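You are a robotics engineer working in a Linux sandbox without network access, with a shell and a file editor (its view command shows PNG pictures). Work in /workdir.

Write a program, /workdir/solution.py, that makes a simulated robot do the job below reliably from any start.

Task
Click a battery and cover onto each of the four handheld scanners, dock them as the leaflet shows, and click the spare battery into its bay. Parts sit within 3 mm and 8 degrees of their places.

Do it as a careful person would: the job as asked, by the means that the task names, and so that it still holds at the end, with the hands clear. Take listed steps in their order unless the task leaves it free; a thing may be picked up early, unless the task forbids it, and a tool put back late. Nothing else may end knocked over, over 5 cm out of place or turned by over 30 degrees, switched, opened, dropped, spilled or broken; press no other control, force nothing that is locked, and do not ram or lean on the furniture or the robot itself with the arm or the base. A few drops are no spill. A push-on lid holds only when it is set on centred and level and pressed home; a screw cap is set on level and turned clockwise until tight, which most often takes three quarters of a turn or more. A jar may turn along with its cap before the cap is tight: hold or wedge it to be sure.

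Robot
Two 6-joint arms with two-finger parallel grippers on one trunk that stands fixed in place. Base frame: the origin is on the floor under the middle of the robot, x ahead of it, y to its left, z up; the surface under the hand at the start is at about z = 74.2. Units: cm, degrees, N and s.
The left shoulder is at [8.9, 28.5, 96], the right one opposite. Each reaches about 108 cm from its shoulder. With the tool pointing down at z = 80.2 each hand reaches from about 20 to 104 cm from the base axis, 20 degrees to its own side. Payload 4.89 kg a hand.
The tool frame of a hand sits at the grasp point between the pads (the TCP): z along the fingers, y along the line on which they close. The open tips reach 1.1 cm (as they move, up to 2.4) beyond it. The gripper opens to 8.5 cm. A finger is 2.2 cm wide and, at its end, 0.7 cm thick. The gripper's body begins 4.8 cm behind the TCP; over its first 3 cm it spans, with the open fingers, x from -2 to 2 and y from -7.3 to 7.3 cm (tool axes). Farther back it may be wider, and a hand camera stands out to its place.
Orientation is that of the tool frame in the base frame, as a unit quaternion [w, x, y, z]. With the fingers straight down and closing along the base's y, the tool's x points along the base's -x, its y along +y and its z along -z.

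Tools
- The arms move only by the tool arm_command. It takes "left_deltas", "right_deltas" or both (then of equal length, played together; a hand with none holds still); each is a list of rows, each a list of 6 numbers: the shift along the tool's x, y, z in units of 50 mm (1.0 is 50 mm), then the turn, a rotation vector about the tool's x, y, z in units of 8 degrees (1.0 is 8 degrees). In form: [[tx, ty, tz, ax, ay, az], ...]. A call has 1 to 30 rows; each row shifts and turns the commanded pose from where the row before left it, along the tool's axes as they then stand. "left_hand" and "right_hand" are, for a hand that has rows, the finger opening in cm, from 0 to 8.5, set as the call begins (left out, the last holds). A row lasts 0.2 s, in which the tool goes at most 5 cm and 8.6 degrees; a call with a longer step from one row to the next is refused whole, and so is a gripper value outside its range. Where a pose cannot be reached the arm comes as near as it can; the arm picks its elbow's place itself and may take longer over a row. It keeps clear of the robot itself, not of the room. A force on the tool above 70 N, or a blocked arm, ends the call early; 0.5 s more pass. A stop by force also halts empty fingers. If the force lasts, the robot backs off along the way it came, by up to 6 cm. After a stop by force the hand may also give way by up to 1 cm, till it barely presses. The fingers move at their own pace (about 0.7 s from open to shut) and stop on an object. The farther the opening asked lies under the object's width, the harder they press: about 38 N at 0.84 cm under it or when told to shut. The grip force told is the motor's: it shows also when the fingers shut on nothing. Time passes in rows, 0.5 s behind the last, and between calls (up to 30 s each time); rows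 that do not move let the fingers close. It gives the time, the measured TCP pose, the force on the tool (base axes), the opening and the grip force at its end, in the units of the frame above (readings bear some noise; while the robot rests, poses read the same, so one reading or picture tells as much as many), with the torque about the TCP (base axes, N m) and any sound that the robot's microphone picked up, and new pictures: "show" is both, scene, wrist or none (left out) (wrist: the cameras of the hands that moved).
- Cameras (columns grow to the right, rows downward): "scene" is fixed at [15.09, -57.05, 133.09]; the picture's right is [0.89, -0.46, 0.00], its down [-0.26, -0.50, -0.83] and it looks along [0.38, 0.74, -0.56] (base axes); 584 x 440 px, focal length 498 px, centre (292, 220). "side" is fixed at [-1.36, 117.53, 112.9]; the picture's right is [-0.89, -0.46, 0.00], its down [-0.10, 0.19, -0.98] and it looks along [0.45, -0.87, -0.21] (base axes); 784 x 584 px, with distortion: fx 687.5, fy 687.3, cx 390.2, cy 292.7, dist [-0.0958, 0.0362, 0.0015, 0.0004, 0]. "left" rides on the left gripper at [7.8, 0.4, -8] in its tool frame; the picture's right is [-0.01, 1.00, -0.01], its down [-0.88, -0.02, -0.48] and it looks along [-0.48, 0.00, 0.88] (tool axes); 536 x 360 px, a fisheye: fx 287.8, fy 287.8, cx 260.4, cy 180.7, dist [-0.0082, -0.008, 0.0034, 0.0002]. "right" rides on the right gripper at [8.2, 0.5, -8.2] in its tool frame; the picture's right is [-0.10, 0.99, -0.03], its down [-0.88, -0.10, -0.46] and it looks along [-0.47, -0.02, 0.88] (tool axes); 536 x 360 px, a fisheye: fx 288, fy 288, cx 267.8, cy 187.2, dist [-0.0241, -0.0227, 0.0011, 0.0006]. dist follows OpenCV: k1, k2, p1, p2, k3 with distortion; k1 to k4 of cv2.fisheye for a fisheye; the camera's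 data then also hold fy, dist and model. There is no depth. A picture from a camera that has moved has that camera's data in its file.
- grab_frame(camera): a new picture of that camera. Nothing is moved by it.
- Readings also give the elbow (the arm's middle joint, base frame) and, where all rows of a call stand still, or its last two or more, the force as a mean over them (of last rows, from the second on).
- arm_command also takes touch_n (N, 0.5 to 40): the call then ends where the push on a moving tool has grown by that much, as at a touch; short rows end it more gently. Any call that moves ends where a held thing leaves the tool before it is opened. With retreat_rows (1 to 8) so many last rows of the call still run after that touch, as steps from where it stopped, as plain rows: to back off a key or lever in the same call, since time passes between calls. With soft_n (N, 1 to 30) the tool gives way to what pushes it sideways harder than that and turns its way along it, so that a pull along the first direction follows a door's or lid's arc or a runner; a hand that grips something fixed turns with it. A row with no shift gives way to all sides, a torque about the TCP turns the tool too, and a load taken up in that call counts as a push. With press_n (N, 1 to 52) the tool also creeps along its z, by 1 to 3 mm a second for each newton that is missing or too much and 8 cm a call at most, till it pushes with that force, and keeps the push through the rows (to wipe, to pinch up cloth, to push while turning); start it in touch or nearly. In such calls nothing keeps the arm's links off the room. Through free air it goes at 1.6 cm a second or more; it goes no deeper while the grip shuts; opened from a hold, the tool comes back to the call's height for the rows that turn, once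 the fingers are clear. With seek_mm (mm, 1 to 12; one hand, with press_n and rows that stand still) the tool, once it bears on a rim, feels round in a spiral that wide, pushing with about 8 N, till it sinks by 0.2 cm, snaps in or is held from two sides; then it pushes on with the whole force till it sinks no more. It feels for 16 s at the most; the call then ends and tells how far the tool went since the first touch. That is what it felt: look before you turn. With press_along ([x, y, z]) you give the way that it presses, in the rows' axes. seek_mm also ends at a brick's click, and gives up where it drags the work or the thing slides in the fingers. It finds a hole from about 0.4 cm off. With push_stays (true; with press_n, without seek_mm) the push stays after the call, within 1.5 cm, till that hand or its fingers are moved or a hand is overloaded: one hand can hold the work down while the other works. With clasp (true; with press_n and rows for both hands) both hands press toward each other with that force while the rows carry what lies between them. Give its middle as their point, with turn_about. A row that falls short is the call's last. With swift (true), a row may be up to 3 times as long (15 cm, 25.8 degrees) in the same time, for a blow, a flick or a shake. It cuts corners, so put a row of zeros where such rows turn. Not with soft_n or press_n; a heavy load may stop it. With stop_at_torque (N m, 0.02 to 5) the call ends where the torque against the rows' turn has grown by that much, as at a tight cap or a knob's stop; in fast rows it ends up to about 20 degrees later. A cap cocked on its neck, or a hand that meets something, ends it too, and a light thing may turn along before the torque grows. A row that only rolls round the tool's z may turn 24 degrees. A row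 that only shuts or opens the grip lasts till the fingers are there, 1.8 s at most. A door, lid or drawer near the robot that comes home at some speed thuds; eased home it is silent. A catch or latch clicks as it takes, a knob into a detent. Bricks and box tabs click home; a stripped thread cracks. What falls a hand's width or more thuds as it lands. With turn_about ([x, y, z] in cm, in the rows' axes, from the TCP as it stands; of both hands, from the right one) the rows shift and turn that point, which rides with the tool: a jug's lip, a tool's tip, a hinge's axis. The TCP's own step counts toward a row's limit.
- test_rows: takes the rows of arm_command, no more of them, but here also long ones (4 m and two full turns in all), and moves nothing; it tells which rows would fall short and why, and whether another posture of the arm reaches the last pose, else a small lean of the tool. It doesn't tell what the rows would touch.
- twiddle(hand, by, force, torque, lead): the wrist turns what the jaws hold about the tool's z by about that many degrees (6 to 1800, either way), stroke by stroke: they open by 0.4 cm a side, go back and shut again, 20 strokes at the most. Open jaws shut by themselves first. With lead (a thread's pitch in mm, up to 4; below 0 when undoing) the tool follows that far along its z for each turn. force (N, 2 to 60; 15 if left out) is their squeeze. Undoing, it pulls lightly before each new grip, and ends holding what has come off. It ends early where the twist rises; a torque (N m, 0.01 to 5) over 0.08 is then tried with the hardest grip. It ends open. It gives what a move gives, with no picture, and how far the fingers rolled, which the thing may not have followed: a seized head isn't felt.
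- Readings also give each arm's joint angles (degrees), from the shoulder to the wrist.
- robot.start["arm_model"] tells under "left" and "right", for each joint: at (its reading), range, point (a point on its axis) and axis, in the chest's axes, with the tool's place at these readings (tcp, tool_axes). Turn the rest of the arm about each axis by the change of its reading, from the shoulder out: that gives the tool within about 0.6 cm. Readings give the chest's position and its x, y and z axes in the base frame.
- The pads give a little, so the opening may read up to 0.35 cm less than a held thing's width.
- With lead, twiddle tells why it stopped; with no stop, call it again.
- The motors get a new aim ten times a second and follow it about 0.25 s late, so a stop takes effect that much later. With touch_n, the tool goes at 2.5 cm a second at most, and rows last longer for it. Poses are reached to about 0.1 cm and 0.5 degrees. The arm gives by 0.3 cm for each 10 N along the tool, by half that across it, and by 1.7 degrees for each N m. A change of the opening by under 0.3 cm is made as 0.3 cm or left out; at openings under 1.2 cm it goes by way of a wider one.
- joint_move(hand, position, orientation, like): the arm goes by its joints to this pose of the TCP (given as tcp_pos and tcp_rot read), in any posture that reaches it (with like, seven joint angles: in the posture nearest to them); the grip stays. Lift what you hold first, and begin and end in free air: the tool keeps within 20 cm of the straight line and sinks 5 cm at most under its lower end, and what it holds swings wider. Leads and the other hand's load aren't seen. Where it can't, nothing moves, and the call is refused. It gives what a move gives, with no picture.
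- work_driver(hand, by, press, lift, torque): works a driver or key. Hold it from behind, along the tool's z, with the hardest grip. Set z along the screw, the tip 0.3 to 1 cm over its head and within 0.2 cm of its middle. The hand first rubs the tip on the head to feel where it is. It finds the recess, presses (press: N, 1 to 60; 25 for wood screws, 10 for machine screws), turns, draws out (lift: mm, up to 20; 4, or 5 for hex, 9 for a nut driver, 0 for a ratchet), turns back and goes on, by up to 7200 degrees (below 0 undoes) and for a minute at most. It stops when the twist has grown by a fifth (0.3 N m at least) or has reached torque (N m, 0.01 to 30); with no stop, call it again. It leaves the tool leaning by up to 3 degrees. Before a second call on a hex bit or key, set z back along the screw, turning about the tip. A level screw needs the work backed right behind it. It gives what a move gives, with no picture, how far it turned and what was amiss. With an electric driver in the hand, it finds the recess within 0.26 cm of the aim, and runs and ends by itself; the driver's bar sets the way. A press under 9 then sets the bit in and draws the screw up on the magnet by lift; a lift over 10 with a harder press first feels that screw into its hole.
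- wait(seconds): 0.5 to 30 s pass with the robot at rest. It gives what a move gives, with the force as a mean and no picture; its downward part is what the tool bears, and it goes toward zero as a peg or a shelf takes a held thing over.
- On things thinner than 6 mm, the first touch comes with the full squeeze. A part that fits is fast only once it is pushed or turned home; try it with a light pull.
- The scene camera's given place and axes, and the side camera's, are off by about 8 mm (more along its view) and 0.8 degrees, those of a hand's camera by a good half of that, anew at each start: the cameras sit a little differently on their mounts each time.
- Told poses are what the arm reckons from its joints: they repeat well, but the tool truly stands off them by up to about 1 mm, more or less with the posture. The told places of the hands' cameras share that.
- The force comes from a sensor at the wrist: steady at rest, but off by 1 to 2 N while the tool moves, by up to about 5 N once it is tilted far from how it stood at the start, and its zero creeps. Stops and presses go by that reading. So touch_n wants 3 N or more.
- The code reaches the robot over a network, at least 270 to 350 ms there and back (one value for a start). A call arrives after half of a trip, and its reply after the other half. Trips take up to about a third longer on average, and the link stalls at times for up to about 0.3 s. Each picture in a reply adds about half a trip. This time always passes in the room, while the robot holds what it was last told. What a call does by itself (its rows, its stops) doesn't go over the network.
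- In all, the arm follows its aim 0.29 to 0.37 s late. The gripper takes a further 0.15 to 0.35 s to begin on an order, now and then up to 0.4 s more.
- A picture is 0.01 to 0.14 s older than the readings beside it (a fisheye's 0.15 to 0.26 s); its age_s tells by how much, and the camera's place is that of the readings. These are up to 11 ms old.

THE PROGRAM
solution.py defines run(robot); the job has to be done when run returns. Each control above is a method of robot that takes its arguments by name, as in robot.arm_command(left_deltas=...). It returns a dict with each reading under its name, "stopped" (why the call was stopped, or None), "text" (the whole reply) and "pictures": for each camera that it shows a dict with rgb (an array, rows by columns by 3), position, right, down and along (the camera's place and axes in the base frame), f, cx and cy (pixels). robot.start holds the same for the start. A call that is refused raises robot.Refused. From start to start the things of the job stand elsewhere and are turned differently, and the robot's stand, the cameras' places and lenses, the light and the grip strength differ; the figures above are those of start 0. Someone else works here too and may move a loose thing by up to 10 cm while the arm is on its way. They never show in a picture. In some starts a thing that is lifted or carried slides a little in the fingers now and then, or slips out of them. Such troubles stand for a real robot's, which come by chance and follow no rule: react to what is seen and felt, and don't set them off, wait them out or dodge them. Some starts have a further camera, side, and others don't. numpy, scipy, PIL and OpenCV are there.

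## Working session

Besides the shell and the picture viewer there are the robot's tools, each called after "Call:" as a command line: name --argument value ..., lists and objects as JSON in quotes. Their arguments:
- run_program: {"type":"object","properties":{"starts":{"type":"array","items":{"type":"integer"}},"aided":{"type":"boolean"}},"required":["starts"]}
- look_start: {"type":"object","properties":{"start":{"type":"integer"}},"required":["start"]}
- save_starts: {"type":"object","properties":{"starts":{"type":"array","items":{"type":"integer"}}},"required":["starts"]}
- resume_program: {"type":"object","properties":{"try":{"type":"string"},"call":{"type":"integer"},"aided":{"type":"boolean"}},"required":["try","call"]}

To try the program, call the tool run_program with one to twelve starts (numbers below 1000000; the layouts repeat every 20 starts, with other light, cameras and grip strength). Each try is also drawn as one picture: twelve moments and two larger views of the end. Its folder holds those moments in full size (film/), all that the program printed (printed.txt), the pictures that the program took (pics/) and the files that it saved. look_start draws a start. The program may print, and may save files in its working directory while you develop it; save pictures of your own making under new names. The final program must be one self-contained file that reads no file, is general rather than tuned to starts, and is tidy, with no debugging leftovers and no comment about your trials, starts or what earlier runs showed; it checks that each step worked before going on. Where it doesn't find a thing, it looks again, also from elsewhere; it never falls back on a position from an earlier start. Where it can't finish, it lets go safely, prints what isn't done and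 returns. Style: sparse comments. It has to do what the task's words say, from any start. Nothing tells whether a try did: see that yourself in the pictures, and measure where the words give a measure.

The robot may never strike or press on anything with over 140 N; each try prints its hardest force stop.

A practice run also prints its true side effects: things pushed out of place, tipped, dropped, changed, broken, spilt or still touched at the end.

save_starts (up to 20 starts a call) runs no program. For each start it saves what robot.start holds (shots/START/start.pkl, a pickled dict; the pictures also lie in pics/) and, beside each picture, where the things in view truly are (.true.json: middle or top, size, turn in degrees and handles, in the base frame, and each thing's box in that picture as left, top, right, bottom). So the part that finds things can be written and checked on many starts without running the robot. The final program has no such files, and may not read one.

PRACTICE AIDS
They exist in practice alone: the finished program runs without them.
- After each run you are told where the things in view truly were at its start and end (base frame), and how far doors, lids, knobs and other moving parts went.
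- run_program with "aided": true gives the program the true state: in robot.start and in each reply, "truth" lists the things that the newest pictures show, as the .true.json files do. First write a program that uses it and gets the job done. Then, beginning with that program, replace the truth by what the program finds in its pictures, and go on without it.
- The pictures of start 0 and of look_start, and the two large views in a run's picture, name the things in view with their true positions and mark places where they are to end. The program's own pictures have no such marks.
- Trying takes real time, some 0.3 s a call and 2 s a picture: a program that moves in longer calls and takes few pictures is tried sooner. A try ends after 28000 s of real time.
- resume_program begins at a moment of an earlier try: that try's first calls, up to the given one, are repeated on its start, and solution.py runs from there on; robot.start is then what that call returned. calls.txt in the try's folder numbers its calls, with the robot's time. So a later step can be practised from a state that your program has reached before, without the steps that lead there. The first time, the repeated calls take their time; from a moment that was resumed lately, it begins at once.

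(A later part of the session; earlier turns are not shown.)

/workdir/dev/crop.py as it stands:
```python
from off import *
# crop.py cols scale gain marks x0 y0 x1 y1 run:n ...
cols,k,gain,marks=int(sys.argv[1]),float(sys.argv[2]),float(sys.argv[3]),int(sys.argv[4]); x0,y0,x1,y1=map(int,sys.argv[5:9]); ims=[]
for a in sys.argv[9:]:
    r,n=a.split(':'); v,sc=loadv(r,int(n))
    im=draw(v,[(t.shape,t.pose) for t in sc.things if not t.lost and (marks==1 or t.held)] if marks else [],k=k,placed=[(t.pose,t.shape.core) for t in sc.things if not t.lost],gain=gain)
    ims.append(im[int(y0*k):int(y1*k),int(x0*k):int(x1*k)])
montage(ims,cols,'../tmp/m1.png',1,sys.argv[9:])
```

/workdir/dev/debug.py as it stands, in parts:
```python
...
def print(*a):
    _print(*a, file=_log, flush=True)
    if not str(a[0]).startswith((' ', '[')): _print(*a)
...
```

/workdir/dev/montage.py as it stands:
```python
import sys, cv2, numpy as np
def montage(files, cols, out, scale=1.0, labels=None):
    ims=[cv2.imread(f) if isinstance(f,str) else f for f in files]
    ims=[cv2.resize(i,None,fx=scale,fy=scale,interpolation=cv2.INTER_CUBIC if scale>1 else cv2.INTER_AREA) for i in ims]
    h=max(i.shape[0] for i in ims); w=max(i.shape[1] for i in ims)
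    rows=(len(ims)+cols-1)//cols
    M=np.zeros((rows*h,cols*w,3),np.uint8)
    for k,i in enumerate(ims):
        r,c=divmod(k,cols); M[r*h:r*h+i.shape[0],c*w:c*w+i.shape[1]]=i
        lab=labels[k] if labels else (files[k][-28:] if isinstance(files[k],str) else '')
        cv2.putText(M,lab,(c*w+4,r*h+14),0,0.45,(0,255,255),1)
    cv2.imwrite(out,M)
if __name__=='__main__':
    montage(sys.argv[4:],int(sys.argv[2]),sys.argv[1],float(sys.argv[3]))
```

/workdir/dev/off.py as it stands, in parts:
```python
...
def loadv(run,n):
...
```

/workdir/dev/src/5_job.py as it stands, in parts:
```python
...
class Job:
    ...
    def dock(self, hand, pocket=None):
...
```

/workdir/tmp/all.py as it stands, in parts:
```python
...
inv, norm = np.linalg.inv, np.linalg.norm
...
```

Call:
run_program --starts '[200,201,202,203,204,205,206,207,208,209,210,211]' --aided true

```text
start 200: the program ran to its end; ended at 741 s after 291 calls; force stops 0; side effects: none; picture: runs/015_start200/film.png
truly, at the start (base frame, cm): charging dock middle [65.8, 8.7, 76.3], turned -88.0 degrees; handheld scanner middle [38.2, 33.9, 75.3], turned -3.0 degrees; handheld scanner middle [43.9, 12.9, 75.3], turned -58.0 degrees; handheld scanner middle [45.5, 1.6, 75.3], turned -84.0 degrees; handheld scanner middle [48.2, -11.1, 75.3], turned -79.0 degrees; scanner battery middle [67.8, 39.5, 74.8], turned 29.0 degrees; scanner battery middle [47.3, 38.6, 74.8], turned -11.0 degrees; scanner battery middle [55.3, -22.2, 74.8], turned 20.0 degrees; scanner battery middle [77.1, 3.8, 74.8], turned -161.0 degrees; scanner battery middle [45.3, 29.4, 74.8], turned 83.0 degrees; battery cover middle [46.1, -22.3, 75.0], turned -4.0 degrees; battery cover middle [58.3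, 32.5, 75.0], turned 158.0 degrees; battery cover middle [64.5, -18.2, 75.0], turned 28.0 degrees; battery cover middle [58.7, 44.7, 75.0], turned 63.0 degrees; orange plug middle [61.5, 50.1, 74.8], turned -135.0 degrees; orange plug middle [61.0, 58.1, 74.8], turned -87.0 degrees
truly, at the end (base frame, cm): charging dock middle [65.8, 8.7, 76.3], turned -88.0 degrees; handheld scanner middle [69.7, 13.2, 83.0], turned 92.0 degrees; handheld scanner middle [70.0, 4.4, 83.0], turned 92.0 degrees; handheld scanner middle [69.4, 22.0, 83.0], turned 92.0 degrees; handheld scanner middle [70.3, -4.4, 83.0], turned 92.0 degrees; scanner battery middle [62.9, 8.6, 76.2], turned -88.0 degrees; scanner battery middle [70.8, 22.1, 83.4], turned -88.0 degrees; scanner battery middle [71.8, -4.3, 83.4], turned -88.0 degrees; scanner battery middle [71.1, 13.3, 83.4], turned -88.0 degrees; scanner battery middle [71.4, 4.4, 83.4], turned 92.0 degrees; battery cover middle [71.9, -4.3, 83.4], turned -88.0 degrees; battery cover middle [71.0, 22.1, 83.4], turned 92.0 degrees; battery cover middle [71.3, 13.3, 83.4], turned 92.0 degrees; battery cover middle [71.6, 4.4, 83.4], turned 92.0 degrees; orange lead middle [47.1, 54.7, 74.5]; orange lead middle [49.4, 53.3, 74.5]
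done
tilts [([69.7, 13.2, 83.0], 95), ([70.0, 4.4, 83.0], 95), ([69.4, 22.0, 83.0], 95), ([70.3, -4.4, 83.0], 95)]
cpu 22 calls 291 pics 55 clock 740.5

start 201: the program ran to its end; ended at 462 s after 169 calls; force stops 0; side effects: none; picture: runs/015_start201/film.png
truly, at the start (base frame, cm): charging dock middle [77.1, -7.5, 76.2], turned -102.0 degrees; handheld scanner middle [87.7, -12.6, 75.2], turned -20.0 degrees; handheld scanner middle [58.4, -1.1, 75.2], turned -105.0 degrees; handheld scanner middle [57.2, -12.3, 75.2], turned -103.0 degrees; handheld scanner middle [56.9, -21.2, 75.2], turned -105.0 degrees; scanner battery middle [66.9, 10.7, 74.7], turned -164.0 degrees; scanner battery middle [58.3, 8.7, 74.7], turned 119.0 degrees; scanner battery middle [79.2, 16.8, 74.7], turned -60.0 degrees; scanner battery middle [100.8, 19.7, 74.7], turned 129.0 degrees; scanner battery middle [80.3, -34.6, 74.7], turned -109.0 degrees; battery cover middle [48.0, -34.7, 74.9], turned 9.0 degrees; battery cover middle [58.1, -32.2, 74.9], turned -27.0 degrees; battery cover middle [69.7, -34.8, 74.9], turned 118.0 degrees; battery cover middle [61.6, 19.7, 74.9], turned -133.0 degrees; small parcel middle [55.2, -48.2, 78.1], turned -97.0 degrees; small parcel middle [69.1, -51.6, 77.5], turned -96.0 degrees
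truly, at the end (base frame, cm): charging dock middle [77.1, -7.5, 76.2], turned -102.0 degrees; handheld scanner middle [87.8, -12.6, 75.2], turned -20.0 degrees; handheld scanner middle [58.3, -1.1, 75.2], turned -105.0 degrees; handheld scanner middle [57.1, -12.4, 75.2], turned -103.0 degrees; handheld scanner middle [56.9, -21.2, 75.2], turned -105.0 degrees; scanner battery middle [57.7, -12.5, 76.6], turned 77.0 degrees; scanner battery middle [58.9, -1.3, 76.6], turned -105.0 degrees; scanner battery middle [79.2, 16.8, 74.7], turned -60.0 degrees; scanner battery middle [65.8, -14.1, 75.7], turned 167.0 degrees; scanner battery middle [88.0, -12.0, 76.6], turned 160.0 degrees; battery cover middle [48.0, -34.7, 74.9], turned 9.0 degrees; battery cover middle [58.1, -32.2, 74.9], turned -27.0 degrees; battery cover middle [69.7, -34.8, 74.9], turned 118.0 degrees; battery cover middle [61.6, 19.7, 74.9], turned -133.0 degrees; small parcel middle [54.4, -56.3, 78.7], turned -96.0 degrees; small parcel middle [55.2, -48.2, 78.1], turned -97.0 degrees
the battery slipped out of the left hand
a battery is nowhere to be seen
a battery is nowhere to be seen
a battery is nowhere to be seen
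a battery is nowhere to be seen
a battery is nowhere to be seen
not done
tilts [([87.8, -12.6, 75.2], 0), ([58.3, -1.1, 75.2], 0), ([57.1, -12.4, 75.2], 0), ([56.9, -21.2, 75.2], 0)]
cpu 17 calls 169 pics 58 clock 462.2

start 202: the program ran to its end; ended at 753 s after 308 calls; force stops 0; side effects: none; picture: runs/015_start202/film.png
truly, at the start (base frame, cm): charging dock middle [76.5, 20.3, 76.6], turned -91.0 degrees; handheld scanner middle [55.7, 31.0, 75.6], turned -66.0 degrees; handheld scanner middle [59.0, 23.2, 75.6], turned -73.0 degrees; handheld scanner middle [59.1, 15.3, 75.6], turned -78.0 degrees; handheld scanner middle [59.9, 2.1, 75.6], turned -108.0 degrees; scanner battery middle [61.3, 50.5, 75.2], turned 138.0 degrees; scanner battery middle [50.3, 50.3, 75.2], turned 25.0 degrees; scanner battery middle [79.8, -1.9, 75.2], turned -103.0 degrees; scanner battery middle [55.2, 41.6, 75.2], turned -80.0 degrees; scanner battery middle [66.4, -7.7, 75.2], turned -15.0 degrees; battery cover middle [58.6, -8.4, 75.3], turned 148.0 degrees; battery cover middle [80.7, 44.1, 75.3], turned -100.0 degrees; battery cover middle [87.5, 24.3, 75.3], turned 166.0 degrees; battery cover middle [92.0, -5.4, 75.3], turned 163.0 degrees; small parcel middle [65.1, -24.6, 78.5], turned -70.0 degrees; small parcel middle [79.1, -21.3, 77.9], turned -69.0 degrees
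truly, at the end (base frame, cm): charging dock middle [76.5, 20.3, 76.6], turned -91.0 degrees; handheld scanner middle [80.3, 7.0, 83.3], turned 89.0 degrees; handheld scanner middle [80.0, 24.7, 83.3], turned 89.0 degrees; handheld scanner middle [79.9, 15.9, 83.3], turned 90.0 degrees; handheld scanner middle [80.7, 33.4, 83.3], turned 89.0 degrees; scanner battery middle [73.6, 20.4, 76.6], turned -91.0 degrees; scanner battery middle [81.8, 7.0, 83.8], turned 89.0 degrees; scanner battery middle [81.3, 15.9, 83.9], turned -90.0 degrees; scanner battery middle [81.4, 24.7, 83.9], turned 89.0 degrees; scanner battery middle [82.2, 33.4, 83.8], turned -91.0 degrees; battery cover middle [82.3, 33.4, 83.8], turned 89.0 degrees; battery cover middle [81.9, 7.0, 83.8], turned 89.0 degrees; battery cover middle [81.6, 24.7, 83.9], turned 89.0 degrees; battery cover middle [81.4, 15.9, 83.9], turned 90.0 degrees; orange plug middle [48.2, 57.9, 75.1], turned -69.0 degrees; orange plug middle [49.9, 62.9, 75.1], turned -75.0 degrees
the battery does not go into its bay
the battery does not go into its bay
done
tilts [([80.3, 7.0, 83.3], 95), ([80.0, 24.7, 83.3], 90), ([79.9, 15.9, 83.3], 90), ([80.7, 33.4, 83.3], 95)]
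cpu 23 calls 308 pics 68 clock 753.0

start 203: the program ran to its end; ended at 688 s after 276 calls; force stops 0; side effects: hs cell2 is still touched; picture: runs/015_start203/film.png
truly, at the start (base frame, cm): charging dock middle [75.6, 14.0, 75.6], turned -78.0 degrees; handheld scanner middle [52.4, 27.7, 74.6], turned -86.0 degrees; handheld scanner middle [57.9, 15.1, 74.6], turned -80.0 degrees; handheld scanner middle [57.1, 5.7, 74.6], turned -76.0 degrees; handheld scanner middle [62.5, -2.8, 74.6], turned -76.0 degrees; scanner battery middle [58.2, 41.3, 74.2], turned 26.0 degrees; scanner battery middle [68.9, 40.5, 74.2], turned 77.0 degrees; scanner battery middle [56.3, -13.1, 74.2], turned -170.0 degrees; scanner battery middle [45.9, 40.6, 74.2], turned -173.0 degrees; scanner battery middle [84.8, 26.7, 74.2], turned -168.0 degrees; battery cover middle [71.0, -10.5, 74.3], turned -43.0 degrees; battery cover middle [68.9, 49.0, 74.3], turned -132.0 degrees; battery cover middle [95.8, -16.5, 74.3], turned -161.0 degrees; battery cover middle [88.5, -7.8, 74.3], turned 3.0 degrees; small parcel middle [68.1, -31.7, 77.5], turned -79.0 degrees; small parcel middle [69.8, -39.6, 78.1], turned -78.0 degrees
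truly, at the end (base frame, cm): charging dock middle [75.6, 14.0, 75.6], turned -78.0 degrees; handheld scanner middle [80.5, 10.4, 82.3], turned 102.0 degrees; handheld scanner middle [81.8, 1.7, 82.3], turned 102.0 degrees; handheld scanner middle [78.6, 19.1, 82.3], turned 102.0 degrees; handheld scanner middle [76.5, 27.6, 82.3], turned 102.0 degrees; scanner battery middle [83.1, 2.0, 82.9], turned 102.0 degrees; scanner battery middle [72.8, 13.4, 79.6], turned 102.0 degrees; scanner battery middle [77.9, 27.9, 82.9], turned -78.0 degrees; scanner battery middle [81.9, 10.7, 82.8], turned -78.0 degrees; scanner battery middle [80.0, 19.4, 82.8], turned -78.0 degrees; battery cover middle [78.1, 27.9, 82.9], turned -78.0 degrees; battery cover middle [82.0, 10.8, 82.8], turned -78.0 degrees; battery cover middle [80.2, 19.5, 82.8], turned -78.0 degrees; battery cover middle [83.3, 2.1, 82.9], turned 102.0 degrees; scanner leaflet middle [99.0, 25.5, 86.8], turned -78.0 degrees; small parcel middle [73.2, -55.3, 77.9], turned 104.0 degrees
Traceback (most recent call last):
  File "solution.py", line 1487, in run
    try: _run(r)
         ~~~~^^^
  File "solution.py", line 1403, in run
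    print("done" if job.work() else "not done")
                    ~~~~~~~~^^
  File "solution.py", line 1387, in work
    if self.step():
       ~~~~~~~~~^^
  File "solution.py", line 1376, in step
    return self.fetch(TAKES[shape], targets)
           ~~~~~~~~~~^^^^^^^^^^^^^^^^^^^^^^^
  File "solution.py", line 1230, in fetch
    self.insert(hand, [target])
    ~~~~~~~~~~~^^^^^^^^^^^^^^^^
  File "solution.py", line 1450, in g
    r = f(self, *a, **k)
  File "solution.py", line 1242, in insert
    if self.locate(target, view) > 1.2 or apart(grip.tool, hand.grip.tool) > 1:
       ~~~~~~~~~~~^^^^^^^^^^^^^^
  File "solution.py", line 1059, in locate
    if not self.scene.confirm(thing, [view]) and not self.scene.find(thing, [view], 16):
                                                     ~~~~~~~~~~~~~~~^^^^^^^^^^^^^^^^^^^
  File "solution.py", line 1450, in g
    r = f(self, *a, **k)
  File "solution.py", line 678, in find
    for merit, pose in self.search(views, thing.shape, *where, thing=thing)[:1]:
                       ~~~~~~~~~~~^^^^^^^^^^^^^^^^^^^^^^^^^^^^^^^^^^^^^^^^^
  File "solution.py", line 1450, in g
    r = f(self, *a, **k)
  File "solution.py", line 639, in search
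    for likeness, rough in spot(view, shape, self.bench, middle, radius):
                           ~~~~^^^^^^^^^^^^^^^^^^^^^^^^^^^^^^^^^^^^^^^^^
  File "solution.py", line 432, in spot
    match = cv2.matchTemplate(turned + grain, template, cv2.TM_CCOEFF_NORMED)
cv2.error: OpenCV(4.12.0) /io/opencv/modules/imgproc/src/templmatch.cpp:1179: error: (-215:Assertion failed) _img.size().height <= _templ.size().height && _img.size().width <= _templ.size().width in function 'matchTemplate'


tilts [([80.5, 10.4, 82.3], 95), ([81.8, 1.7, 82.3], 90), ([78.6, 19.1, 82.3], 95), ([76.5, 27.6, 82.3], 92)]
cpu 21 calls 276 pics 52 clock 687.2

start 204: the program ran to its end; ended at 674 s after 276 calls; force stops 0; side effects: none; picture: runs/015_start204/film.png
truly, at the start (base frame, cm): charging dock middle [72.4, -7.9, 76.7], turned -100.0 degrees; handheld scanner middle [59.2, 8.3, 75.7], turned -99.0 degrees; handheld scanner middle [55.7, 0.5, 75.7], turned -103.0 degrees; handheld scanner middle [54.1, -10.0, 75.7], turned -97.0 degrees; handheld scanner middle [53.6, -19.5, 75.7], turned -106.0 degrees; scanner battery middle [56.6, 23.2, 75.3], turned -179.0 degrees; scanner battery middle [55.4, -29.8, 75.3], turned 100.0 degrees; scanner battery middle [89.9, 19.8, 75.3], turned 107.0 degrees; scanner battery middle [86.1, -3.4, 75.3], turned 143.0 degrees; scanner battery middle [78.3, 22.0, 75.3], turned 166.0 degrees; battery cover middle [47.1, -25.4, 75.5], turned -100.0 degrees; battery cover middle [61.9, 18.2, 75.5], turned 163.0 degrees; battery cover middle [64.1, -37.5, 75.5], turned -31.0 degrees; battery cover middle [74.2, -38.3, 75.5], turned -152.0 degrees; small parcel middle [53.6, -49.5, 78.6], turned -103.0 degrees; small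 parcel middle [52.0, -57.4, 79.2], turned -102.0 degrees
truly, at the end (base frame, cm): charging dock middle [72.7, -8.0, 76.7], turned -101.0 degrees; handheld scanner middle [74.1, -21.7, 83.4], turned 79.0 degrees; handheld scanner middle [77.4, -4.3, 83.4], turned 79.0 degrees; handheld scanner middle [79.0, 4.2, 83.4], turned 79.0 degrees; handheld scanner middle [75.9, -13.1, 83.4], turned 79.0 degrees; scanner battery middle [78.7, -4.6, 84.0], turned -101.0 degrees; scanner battery middle [77.3, -13.4, 83.9], turned 79.0 degrees; scanner battery middle [80.4, 4.0, 84.0], turned 79.0 degrees; scanner battery middle [69.9, -7.4, 76.7], turned -101.0 degrees; scanner battery middle [75.5, -22.0, 84.0], turned 79.0 degrees; battery cover middle [80.5, 4.0, 84.0], turned -101.0 degrees; battery cover middle [75.7, -22.0, 84.0], turned 79.0 degrees; battery cover middle [77.5, -13.4, 83.9], turned -101.0 degrees; battery cover middle [78.9, -4.6, 84.0], turned -101.0 degrees; small parcel middle [52.0, -57.4, 79.2], turned -102.0 degrees; small parcel middle [53.6, -49.5, 78.6], turned -103.0 degrees
done
tilts [([74.1, -21.7, 83.4], 93), ([77.4, -4.3, 83.4], 93), ([79.0, 4.2, 83.4], 93), ([75.9, -13.1, 83.4], 95)]
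cpu 23 calls 276 pics 52 clock 673.7

start 205: the program ran to its end; ended at 665 s after 279 calls; force stops 0; side effects: none; picture: runs/015_start205/film.png
truly, at the start (base frame, cm): charging dock middle [73.7, -24.8, 75.7], turned -102.0 degrees; handheld scanner middle [60.0, -7.9, 74.7], turned 64.0 degrees; handheld scanner middle [56.9, -17.2, 74.7], turned -108.0 degrees; handheld scanner middle [55.5, -25.8, 74.7], turned -113.0 degrees; handheld scanner middle [53.2, -36.0, 74.7], turned -94.0 degrees; scanner battery middle [85.4, -28.0, 74.2], turned -30.0 degrees; scanner battery middle [58.6, 2.3, 74.2], turned -113.0 degrees; scanner battery middle [69.9, 9.3, 74.2], turned 40.0 degrees; scanner battery middle [65.9, -51.3, 74.2], turned -164.0 degrees; scanner battery middle [91.9, -6.6, 74.2], turned 163.0 degrees; battery cover middle [74.5, -0.8, 74.4], turned 4.0 degrees; battery cover middle [57.8, -47.5, 74.4], turned 17.0 degrees; battery cover middle [81.6, -44.8, 74.4], turned -179.0 degrees; battery cover middle [45.8, -51.4, 74.4], turned -128.0 degrees; orange plug middle [63.8, 16.6, 74.2], turned -97.0 degrees; orange plug middle [65.6, 23.3, 74.2], turned -117.0 degrees
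truly, at the end (base frame, cm): charging dock middle [73.7, -24.8, 75.7], turned -102.0 degrees; handheld scanner middle [76.7, -30.0, 82.4], turned 78.0 degrees; handheld scanner middle [74.5, -38.5, 82.4], turned 78.0 degrees; handheld scanner middle [78.6, -21.4, 82.4], turned 78.0 degrees; handheld scanner middle [80.5, -12.9, 82.4], turned 78.0 degrees; scanner battery middle [80.0, -21.7, 82.9], turned -102.0 degrees; scanner battery middle [75.9, -38.8, 83.0], turned 78.0 degrees; scanner battery middle [78.1, -30.3, 82.9], turned -102.0 degrees; scanner battery middle [81.9, -13.2, 82.9], turned -102.0 degrees; scanner battery middle [70.9, -24.2, 75.7], turned 77.0 degrees; battery cover middle [78.3, -30.4, 82.9], turned 77.0 degrees; battery cover middle [80.2, -21.7, 82.9], turned 77.0 degrees; battery cover middle [76.1, -38.9, 83.0], turned -102.0 degrees; battery cover middle [82.1, -13.2, 82.9], turned 78.0 degrees; small parcel middle [51.0, -65.6, 77.6], turned -99.0 degrees; small parcel middle [50.0, -73.6, 78.2], turned -98.0 degrees
done
tilts [([76.7, -30.0, 82.4], 95), ([74.5, -38.5, 82.4], 92), ([78.6, -21.4, 82.4], 95), ([80.5, -12.9, 82.4], 95)]
cpu 21 calls 279 pics 52 clock 664.7

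start 206: the program ran to its end; ended at 656 s after 270 calls; force stops 0; side effects: none; picture: runs/015_start206/film.png
truly, at the start (base frame, cm): charging dock middle [63.6, 0.0, 75.2], turned -89.0 degrees; handheld scanner middle [45.6, 15.5, 74.2], turned -98.0 degrees; handheld scanner middle [46.8, 6.1, 74.2], turned -80.0 degrees; handheld scanner middle [47.9, -2.7, 74.2], turned -89.0 degrees; handheld scanner middle [47.3, -14.4, 74.2], turned -79.0 degrees; scanner battery middle [44.1, 23.5, 73.7], turned -2.0 degrees; scanner battery middle [78.0, -26.6, 73.7], turned 96.0 degrees; scanner battery middle [44.2, 31.2, 73.7], turned 119.0 degrees; scanner battery middle [75.0, 16.5, 73.7], turned -107.0 degrees; scanner battery middle [54.4, -21.8, 73.7], turned -164.0 degrees; battery cover middle [41.0, -25.9, 73.9], turned -149.0 degrees; battery cover middle [64.3, -28.6, 73.9], turned -49.0 degrees; battery cover middle [56.4, 29.5, 73.9], turned -136.0 degrees; battery cover middle [68.9, 29.9, 73.9], turned -119.0 degrees; small parcel middle [59.9, -43.4, 76.5], turned -89.0 degrees; small parcel middle [45.7, -41.7, 77.1], turned -90.0 degrees
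truly, at the end (base frame, cm): charging dock middle [63.7, 0.0, 75.2], turned -90.0 degrees; handheld scanner middle [67.7, 13.3, 81.9], turned 90.0 degrees; handheld scanner middle [67.7, 4.5, 81.9], turned 90.0 degrees; handheld scanner middle [67.8, -4.4, 81.9], turned 90.0 degrees; handheld scanner middle [67.8, -13.1, 81.9], turned 90.0 degrees; scanner battery middle [69.2, 4.6, 82.4], turned 90.0 degrees; scanner battery middle [60.8, 0.0, 75.2], turned 90.0 degrees; scanner battery middle [69.1, 13.3, 82.4], turned 90.0 degrees; scanner battery middle [69.2, -4.4, 82.4], turned -90.0 degrees; scanner battery middle [69.3, -13.1, 82.4], turned -90.0 degrees; battery cover middle [69.4, -13.1, 82.4], turned -90.0 degrees; battery cover middle [69.4, -4.4, 82.4], turned -90.0 degrees; battery cover middle [69.3, 13.3, 82.4], turned -90.0 degrees; battery cover middle [69.3, 4.6, 82.4], turned -90.0 degrees; small parcel middle [45.9, -49.8, 77.7], turned -89.0 degrees; small parcel middle [46.1, -57.8, 76.4], turned -89.0 degrees
done
tilts [([67.7, 13.3, 81.9], 95), ([67.7, 4.5, 81.9], 95), ([67.8, -4.4, 81.9], 95), ([67.8, -13.1, 81.9], 95)]
cpu 23 calls 270 pics 54 clock 656.1

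start 207: the program ran to its end; ended at 703 s after 292 calls; force stops 0; side effects: none; picture: runs/015_start207/film.png
truly, at the start (base frame, cm): charging dock middle [79.2, 0.1, 76.1], turned -84.0 degrees; handheld scanner middle [60.1, 17.5, 75.1], turned -100.0 degrees; handheld scanner middle [60.8, 5.7, 75.1], turned -72.0 degrees; handheld scanner middle [62.1, -6.0, 75.1], turned -80.0 degrees; handheld scanner middle [62.7, -15.9, 75.1], turned -73.0 degrees; scanner battery middle [64.8, 34.8, 74.6], turned -140.0 degrees; scanner battery middle [54.9, 32.3, 74.6], turned -37.0 degrees; scanner battery middle [59.9, -25.0, 74.6], turned -167.0 degrees; scanner battery middle [73.8, 33.6, 74.6], turned 167.0 degrees; scanner battery middle [88.4, 30.8, 74.6], turned -152.0 degrees; battery cover middle [80.0, 24.5, 74.8], turned 128.0 degrees; battery cover middle [67.8, -25.0, 74.8], turned 12.0 degrees; battery cover middle [82.1, -25.1, 74.8], turned 11.0 degrees; battery cover middle [94.2, -22.0, 74.8], turned -16.0 degrees; orange lead middle [70.6, 40.8, 74.4]; orange plug middle [84.3, 37.3, 74.6], turned -115.0 degrees
truly, at the end (base frame, cm): charging dock middle [79.2, 0.1, 76.1], turned -84.0 degrees; handheld scanner middle [84.7, -12.6, 82.8], turned 96.0 degrees; handheld scanner middle [82.8, 4.9, 82.8], turned 96.0 degrees; handheld scanner middle [81.8, 13.6, 82.8], turned 96.0 degrees; handheld scanner middle [83.7, -3.9, 82.8], turned 96.0 degrees; scanner battery middle [84.2, 5.0, 83.3], turned -84.0 degrees; scanner battery middle [86.1, -12.4, 83.3], turned -84.0 degrees; scanner battery middle [85.1, -3.8, 83.3], turned -84.0 degrees; scanner battery middle [83.2, 13.7, 83.3], turned -84.0 degrees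; scanner battery middle [76.3, -0.3, 76.1], turned 95.0 degrees; battery cover middle [86.2, -12.4, 83.3], turned 96.0 degrees; battery cover middle [85.3, -3.8, 83.3], turned 96.0 degrees; battery cover middle [83.4, 13.7, 83.3], turned -84.0 degrees; battery cover middle [84.4, 5.0, 83.3], turned -84.0 degrees; orange plug middle [49.7, 53.4, 74.6], turned 6.0 degrees; orange plug middle [53.3, 53.8, 74.6], turned 6.0 degrees
the battery slipped out of the left hand
done
tilts [([84.7, -12.6, 82.8], 95), ([82.8, 4.9, 82.8], 95), ([81.8, 13.6, 82.8], 95), ([83.7, -3.9, 82.8], 95)]
cpu 22 calls 292 pics 53 clock 702.7

start 208: the program ran to its end; ended at 755 s after 300 calls; force stops 0; side effects: none; picture: runs/015_start208/film.png
truly, at the start (base frame, cm): charging dock middle [72.7, 16.1, 76.9], turned -89.0 degrees; handheld scanner middle [51.8, 30.6, 75.9], turned -67.0 degrees; handheld scanner middle [56.8, 16.5, 75.9], turned -156.0 degrees; handheld scanner middle [86.9, 9.6, 75.9], turned 180.0 degrees; handheld scanner middle [56.5, -1.3, 75.9], turned -90.0 degrees; scanner battery middle [76.1, -10.7, 75.4], turned -57.0 degrees; scanner battery middle [74.0, 43.1, 75.4], turned -57.0 degrees; scanner battery middle [65.3, 43.8, 75.4], turned -144.0 degrees; scanner battery middle [44.8, 48.8, 75.4], turned 102.0 degrees; scanner battery middle [66.6, 54.3, 75.4], turned 124.0 degrees; battery cover middle [53.9, -14.4, 75.6], turned 9.0 degrees; battery cover middle [62.0, -12.5, 75.6], turned -161.0 degrees; battery cover middle [50.0, 39.1, 75.6], turned 78.0 degrees; battery cover middle [92.7, -5.9, 75.6], turned -48.0 degrees; orange plug middle [46.0, 54.7, 75.4], turned -80.0 degrees; orange plug middle [46.0,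 59.1, 75.4], turned -86.0 degrees
truly, at the end (base frame, cm): charging dock middle [72.7, 16.1, 76.9], turned -89.0 degrees; handheld scanner middle [76.8, 11.8, 83.6], turned 91.0 degrees; handheld scanner middle [76.5, 29.3, 83.6], turned 91.0 degrees; handheld scanner middle [77.0, 3.0, 83.6], turned 91.0 degrees; handheld scanner middle [76.7, 20.5, 83.6], turned 91.0 degrees; scanner battery middle [78.1, 20.5, 84.1], turned -89.0 degrees; scanner battery middle [78.4, 3.0, 84.1], turned -89.0 degrees; scanner battery middle [69.8, 16.0, 76.8], turned 91.0 degrees; scanner battery middle [78.2, 11.8, 84.1], turned -89.0 degrees; scanner battery middle [77.9, 29.3, 84.1], turned 91.0 degrees; battery cover middle [78.3, 20.5, 84.0], turned 91.0 degrees; battery cover middle [78.6, 3.0, 84.0], turned -89.0 degrees; battery cover middle [78.4, 11.8, 84.0], turned 91.0 degrees; battery cover middle [78.1, 29.3, 84.0], turned -89.0 degrees; orange plug middle [46.0, 54.7, 75.4], turned -80.0 degrees; orange plug middle [46.0, 59.1, 75.4], turned -86.0 degrees
done
tilts [([76.8, 11.8, 83.6], 95), ([76.5, 29.3, 83.6], 95), ([77.0, 3.0, 83.6], 95), ([76.7, 20.5, 83.6], 95)]
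cpu 21 calls 300 pics 54 clock 754.4

start 209: the program ran to its end; ended at 685 s after 271 calls; force stops 0; side effects: none; picture: runs/015_start209/film.png
truly, at the start (base frame, cm): charging dock middle [70.7, 11.3, 75.4], turned 86.0 degrees; handheld scanner middle [68.4, 35.0, 74.4], turned -83.0 degrees; handheld scanner middle [51.9, 13.5, 74.4], turned -88.0 degrees; handheld scanner middle [51.8, 2.7, 74.4], turned 102.0 degrees; handheld scanner middle [53.6, -8.8, 74.4], turned -97.0 degrees; scanner battery middle [42.6, 36.8, 74.0], turned -5.0 degrees; scanner battery middle [52.7, 36.9, 74.0], turned 32.0 degrees; scanner battery middle [83.6, 2.1, 74.0], turned 170.0 degrees; scanner battery middle [88.8, 43.4, 74.0], turned -18.0 degrees; scanner battery middle [65.7, 43.9, 74.0], turned -107.0 degrees; battery cover middle [51.1, -21.6, 74.2], turned 38.0 degrees; battery cover middle [60.2, -20.3, 74.2], turned -33.0 degrees; battery cover middle [70.3, -17.7, 74.2], turned 107.0 degrees; battery cover middle [81.6, -15.2, 74.2], turned 101.0 degrees; small parcel middle [59.5, -34.5, 77.3], turned -67.0 degrees; orange lead middle [58.4, 46.8, 73.7]
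truly, at the end (base frame, cm): charging dock middle [70.7, 11.3, 75.4], turned 86.0 degrees; handheld scanner middle [67.0, 15.9, 82.1], turned -94.0 degrees; handheld scanner middle [65.8, -1.6, 82.1], turned -94.0 degrees; handheld scanner middle [66.4, 7.1, 82.1], turned -94.0 degrees; handheld scanner middle [68.1, 24.6, 82.1], turned -94.0 degrees; scanner battery middle [73.6, 11.1, 75.4], turned 86.0 degrees; scanner battery middle [64.3, -1.5, 82.6], turned -94.0 degrees; scanner battery middle [66.7, 24.7, 82.7], turned -94.0 degrees; scanner battery middle [64.9, 7.2, 82.6], turned 86.0 degrees; scanner battery middle [65.5, 16.0, 82.6], turned 86.0 degrees; battery cover middle [66.5, 24.7, 82.7], turned -94.0 degrees; battery cover middle [64.8, 7.2, 82.6], turned -94.0 degrees; battery cover middle [65.4, 16.0, 82.6], turned -94.0 degrees; battery cover middle [64.2, -1.5, 82.6], turned -94.0 degrees; orange plug middle [44.2, 53.3, 73.9], turned -60.0 degrees; orange plug middle [40.9, 61.7, 73.9], turned 9.0 degrees
done
tilts [([67.0, 15.9, 82.1], 95), ([65.8, -1.6, 82.1], 95), ([66.4, 7.1, 82.1], 95), ([68.1, 24.6, 82.1], 90)]
cpu 21 calls 271 pics 54 clock 684.5

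start 210: the program ran to its end; ended at 698 s after 286 calls; force stops 0; side effects: none; picture: runs/015_start210/film.png
truly, at the start (base frame, cm): charging dock middle [78.3, -7.2, 76.5], turned -92.0 degrees; handheld scanner middle [59.5, 14.9, 75.5], turned -90.0 degrees; handheld scanner middle [60.3, 3.9, 75.5], turned -98.0 degrees; handheld scanner middle [60.4, -8.2, 75.5], turned -72.0 degrees; handheld scanner middle [61.2, -16.8, 75.5], turned -80.0 degrees; scanner battery middle [55.2, 25.7, 75.0], turned -140.0 degrees; scanner battery middle [89.9, -0.2, 75.0], turned -126.0 degrees; scanner battery middle [83.4, -31.2, 75.0], turned -144.0 degrees; scanner battery middle [69.0, -36.0, 75.0], turned 3.0 degrees; scanner battery middle [89.6, 24.5, 75.0], turned -149.0 degrees; battery cover middle [64.5, 25.3, 75.2], turned 151.0 degrees; battery cover middle [56.0, -36.6, 75.2], turned -7.0 degrees; battery cover middle [92.2, -30.2, 75.2], turned 87.0 degrees; battery cover middle [76.4, 18.5, 75.2], turned 167.0 degrees; orange plug middle [58.0, 32.3, 75.0], turned -84.0 degrees; orange lead middle [72.2, 31.9, 74.8]
truly, at the end (base frame, cm): charging dock middle [78.3, -7.2, 76.5], turned -92.0 degrees; handheld scanner middle [82.2, -11.7, 83.2], turned 88.0 degrees; handheld scanner middle [81.4, -20.6, 83.2], turned 88.0 degrees; handheld scanner middle [82.6, 5.8, 83.2], turned 88.0 degrees; handheld scanner middle [82.5, -3.0, 83.2], turned 88.0 degrees; scanner battery middle [83.6, -11.8, 83.7], turned -92.0 degrees; scanner battery middle [84.0, 5.7, 83.7], turned -92.0 degrees; scanner battery middle [75.4, -7.1, 76.4], turned 87.0 degrees; scanner battery middle [83.9, -3.1, 83.7], turned -92.0 degrees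; scanner battery middle [82.8, -20.6, 83.8], turned -92.0 degrees; battery cover middle [83.8, -11.8, 83.6], turned 88.0 degrees; battery cover middle [84.1, -3.1, 83.6], turned -92.0 degrees; battery cover middle [84.2, 5.7, 83.7], turned -92.0 degrees; battery cover middle [83.0, -20.6, 83.8], turned 88.0 degrees; orange plug middle [53.8, 47.2, 75.0], turned 1.0 degrees; small parcel middle [64.4, -58.6, 78.9], turned -89.0 degrees
done
tilts [([82.2, -11.7, 83.2], 95), ([81.4, -20.6, 83.2], 90), ([82.6, 5.8, 83.2], 93), ([82.5, -3.0, 83.2], 95)]
cpu 21 calls 286 pics 53 clock 698.3

start 211: the program ran to its end; ended at 882 s after 354 calls; force stops 0; side effects: hs cell5 is still touched; picture: runs/015_start211/film.png
truly, at the start (base frame, cm): charging dock middle [69.1, 14.1, 76.9], turned -86.0 degrees; handheld scanner middle [47.4, 24.1, 75.9], turned -97.0 degrees; handheld scanner middle [49.1, 14.4, 75.9], turned -99.0 degrees; handheld scanner middle [50.1, 2.1, 75.9], turned -94.0 degrees; handheld scanner middle [51.8, -7.8, 75.9], turned -71.0 degrees; scanner battery middle [45.2, 35.3, 75.5], turned 0.0 degrees; scanner battery middle [55.5, 33.6, 75.5], turned 107.0 degrees; scanner battery middle [55.3, -15.3, 75.5], turned -156.0 degrees; scanner battery middle [79.7, -19.0, 75.5], turned -93.0 degrees; scanner battery middle [77.7, 36.9, 75.5], turned -7.0 degrees; battery cover middle [47.2, -18.3, 75.7], turned -1.0 degrees; battery cover middle [71.0, 39.1, 75.7], turned -6.0 degrees; battery cover middle [64.2, -16.6, 75.7], turned 5.0 degrees; battery cover middle [53.5, 45.6, 75.7], turned 132.0 degrees; small parcel middle [58.2, -30.6, 78.8], turned -92.0 degrees; orange plug middle [47.7, 50.0, 75.4], turned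 -37.0 degrees
truly, at the end (base frame, cm): charging dock middle [69.1, 14.1, 76.9], turned -86.0 degrees; handheld scanner middle [73.5, 1.2, 83.7], turned 94.0 degrees; handheld scanner middle [72.3, 18.7, 83.7], turned 94.0 degrees; handheld scanner middle [73.5, 10.0, 83.7], turned 94.0 degrees; handheld scanner middle [71.8, 27.5, 83.7], turned 94.0 degrees; scanner battery middle [74.8, 1.3, 84.3], turned 94.0 degrees; scanner battery middle [73.7, 18.8, 84.3], turned -86.0 degrees; scanner battery middle [73.2, 27.6, 84.3], turned 94.0 degrees; scanner battery middle [74.9, 10.1, 84.1], turned -86.0 degrees; scanner battery middle [42.0, 55.0, 106.0], turned 90.0 degrees; battery cover middle [73.4, 27.6, 84.3], turned -86.0 degrees; battery cover middle [73.8, 18.8, 84.3], turned 94.0 degrees; battery cover middle [75.1, 10.1, 84.1], turned 94.0 degrees; battery cover middle [75.0, 1.3, 84.3], turned -86.0 degrees; small parcel middle [58.0, -54.8, 79.2], turned 91.0 degrees; orange plug middle [42.4, 60.8, 75.4], turned -95.0 degrees
the battery does not go into its bay
a dock is nowhere to be seen
a dock is nowhere to be seen
a dock is nowhere to be seen
a dock is nowhere to be seen
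a dock is nowhere to be seen
not done
tilts [([73.5, 1.2, 83.7], 90), ([72.3, 18.7, 83.7], 90), ([73.5, 10.0, 83.7], 95), ([71.8, 27.5, 83.7], 90)]
cpu 27 calls 354 pics 88 clock 881.4
```

```bash
cd /workdir; export OMP_NUM_THREADS=1; grep -B5 -A3 slipped runs/015_start201/log.txt | cut -c1-170;  grep -B4 -A4 slipped runs/015_start207/log.txt | cut -c1-170; echo; grep -B4 -m2 "does not go" runs/015_start202/log.txt | cut -c1-170; echo; grep -B4 Traceback runs/015_start203/log.txt | cut -c1-170; grep -B4 -A3 "does not go" runs/015_start211/log.txt | cut -c1-170; grep -h "confirm \(DOCK\|STOCKED\)" runs/015_*/log.txt | awk '{print $6}' | sort | tr '\n' ' '
```

```text
    v22 confirm LOADED(57.1,-12.4,-103) True sup 1.00 shown 0.97 err [-0.06  0.01 -0.06] yaw 0.3 tilt 0
[210s #79] pick left BATTERY(100.9,19.7,128) grip(w5.6,p1.8,lean28,c9.3)
    v23 confirm BATTERY(100.7,19.7,129) True sup 1.00 shown 1.00 err [-0.09  0.03 -0.01] yaw -0.1 tilt 0
[226s #85] insert left [SCANNER(56.9,-21.2,-105)]
      #86 touch_n=None z=83.5 F=[-0.4, 0.2, 1.2] op=0.0 heard=None stopped in row 14 (left hand): the held thing left the tool; the commanded pose is now the measured one
the battery slipped out of the left hand
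[230s #86] hunt BATTERY(64.6,-14.4,75)
[230s #86] inspect . 32 0
    v24 search BATTERY []
    v21 confirm LOADED(60.7,5.8,-72) True sup 1.00 shown 0.97 err [-0.02  0.12 -0.08] yaw -0.2 tilt 0
[195s #78] pick left BATTERY(73.8,33.7,167) grip(w3.6,p1.8,lean0,c0.0)
    v22 confirm BATTERY(73.8,33.6,167) True sup 1.00 shown 1.00 err [ 0.02  0.03 -0.03] yaw 0.3 tilt 0
      #84 touch_n=None z=82.61 F=[-0.5, -0.2, -0.7] op=2.48 heard=None stopped in row 5 (left hand): the held thing left the tool; the commanded pose is now the measured 
the battery slipped out of the left hand
[210s #84] hunt BATTERY(73.8,33.6,167)
[210s #84] inspect . 32 0
    v23 search BATTERY [(0.92, 74.2, 34.1, 18)]
    v23 FIND BATTERY(74.2,34.1,18) True err [-0.05  0.07 -0.03] yaw -0.5 tilt 0

    v51 grip BATTERY shift [-0.05  0.04  0.03] turn [ 0.33 -0.   -0.05] sup 1.00/1.00 shown 1.00 err [ 0.07 -0.01 -0.06] yaw 0.2 tilt 0
    v51 confirm DOCK(76.5,20.4,-91) True sup 0.74 shown 0.35 err [-0.02  0.05 -0.03] yaw 0.1 tilt 0
      #259 touch_n=6 z=82.32 F=[-0.1, -1.5, 0.1] op=3.59 heard=None 
      #260 touch_n=6 z=82.36 F=[-0.5, 0.2, 1.8] op=3.59 heard=None 
the battery does not go into its bay
--
    v59 grip BATTERY shift [-0.  0. -0.] turn [0.05 0.   0.02] sup 1.00/1.00 shown 1.00 err [ 0.1  -0.02 -0.08] yaw -0.1 tilt 0
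    v59 confirm DOCK(76.5,20.3,-91) True sup 0.80 shown 0.34 err [ 0.04  0.03 -0.03] yaw 0.1 tilt 0
      #280 touch_n=6 z=82.38 F=[-0.1, 0.2, 1.4] op=3.59 heard=None 
      #281 touch_n=6 z=82.33 F=[-0.2, -0.9, 1.4] op=3.59 heard=None 
the battery does not go into its bay

    v51 confirm BATTERY(68.9,40.6,77) True sup 1.00 shown 1.00 err [-0.03  0.15 -0.12] yaw 0.4 tilt 0
[684s #274] insert left [DOCK(75.5,14.1,-78)]
    v52 grip BATTERY shift [0.08 0.06 0.09] turn [-0.42 -0.    0.24] sup 1.00/1.00 shown 0.99 err [-0.06  0.18  0.12] yaw 0.2 tilt 0
    v52 confirm DOCK(75.5,14.1,-78) False sup 0.59 shown 0.37 err [-0.13  0.11 -0.07] yaw 0.1 tilt 0
Traceback (most recent call last):
the battery does not go into its bay
[663s #273] hunt DOCK(69.0,14.0,-87)
[663s #273] inspect . 32 0
    v54 search DOCK []
0.59 0.60 0.63 0.64 0.65 0.65 0.66 0.67 0.67 0.67 0.67 0.67 0.68 0.68 0.68 0.69 0.69 0.69 0.69 0.69 0.69 0.69 0.70 0.72 0.72 0.72 0.73 0.73 0.73 0.74 0.74 0.75 0.75 0.75 0.76 0.76 0.77 0.77 0.77 0.77 0.78 0.78 0.78 0.79 0.79 0.79 0.80 0.80 0.80 0.82 0.82 0.82 0.83 0.83 0.83 0.83 0.83 0.84 0.86 0.86 0.87 0.89 0.90 0.91 0.91 0.91 0.92 0.93 0.96 0.96 0.96 
```

```bash
cd /workdir/dev; export OMP_NUM_THREADS=1; python3 crop.py 2 1.6 2.0 1 0 0 536 360 015_start202:51 015_start211:53 015_start203:52 015_start211:42; ls ../runs/015_start203/film ../runs/015_start203; python3 - <<'E'
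from off import *
for r,n in (('015_start202',51),('015_start211',53),('015_start203',52),('015_start205',51),('015_start206',53),('015_start209',53)):
    v,sc=loadv(r,n); T=inv(sc.dock.pose)@v.tool
    print(r,v.hand.name,T[:3,3],'x',T[:3,0],'z',T[:3,2])
E
```

```text
../runs/015_start203:
calls.txt
film
film.png
ground.pkl
log.txt
pics
printed.txt
solution.py
v001.pkl
v002.pkl
v003.pkl
v004.pkl
v005.pkl
v006.pkl
v007.pkl
v008.pkl
v009.pkl
v010.pkl
v011.pkl
v012.pkl
v013.pkl
v014.pkl
v015.pkl
v016.pkl
v017.pkl
v018.pkl
v019.pkl
v020.pkl
v021.pkl
v022.pkl
v023.pkl
v024.pkl
v025.pkl
v026.pkl
v027.pkl
v028.pkl
v029.pkl
v030.pkl
v031.pkl
v032.pkl
v033.pkl
v034.pkl
v035.pkl
v036.pkl
v037.pkl
v038.pkl
v039.pkl
v040.pkl
v041.pkl
v042.pkl
v043.pkl
v044.pkl
v045.pkl
v046.pkl
v047.pkl
v048.pkl
v049.pkl
v050.pkl
v051.pkl
v052.pkl

../runs/015_start203/film:
00_0s.png
01_32s.png
02_58s.png
03_105s.png
04_135s.png
05_170s.png
06_214s.png
07_268s.png
08_331s.png
09_466s.png
10_578s.png
11_688s.png
015_start202 left [-0.03 -2.79  7.95] x [ 0. -1. -0.] z [ 0.  0. -1.]
015_start211 left [-0.04 -2.87  8.07] x [ 0. -1.  0.] z [ 0. -0. -1.]
015_start203 left [ 0.01 -2.71  8.21] x [-0. -1. -0.] z [ 0.  0. -1.]
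015_start205 right [ 0.03 -3.28  8.28] x [ 0.   -0.98 -0.21] z [ 0.    0.21 -0.98]
015_start206 right [-0.06 -2.68  8.01] x [-0.01 -1.    0.  ] z [-0. -0. -1.]
015_start209 right [-0.02 -2.73  8.06] x [-0.01 -1.   -0.  ] z [ 0.  0. -1.]
```

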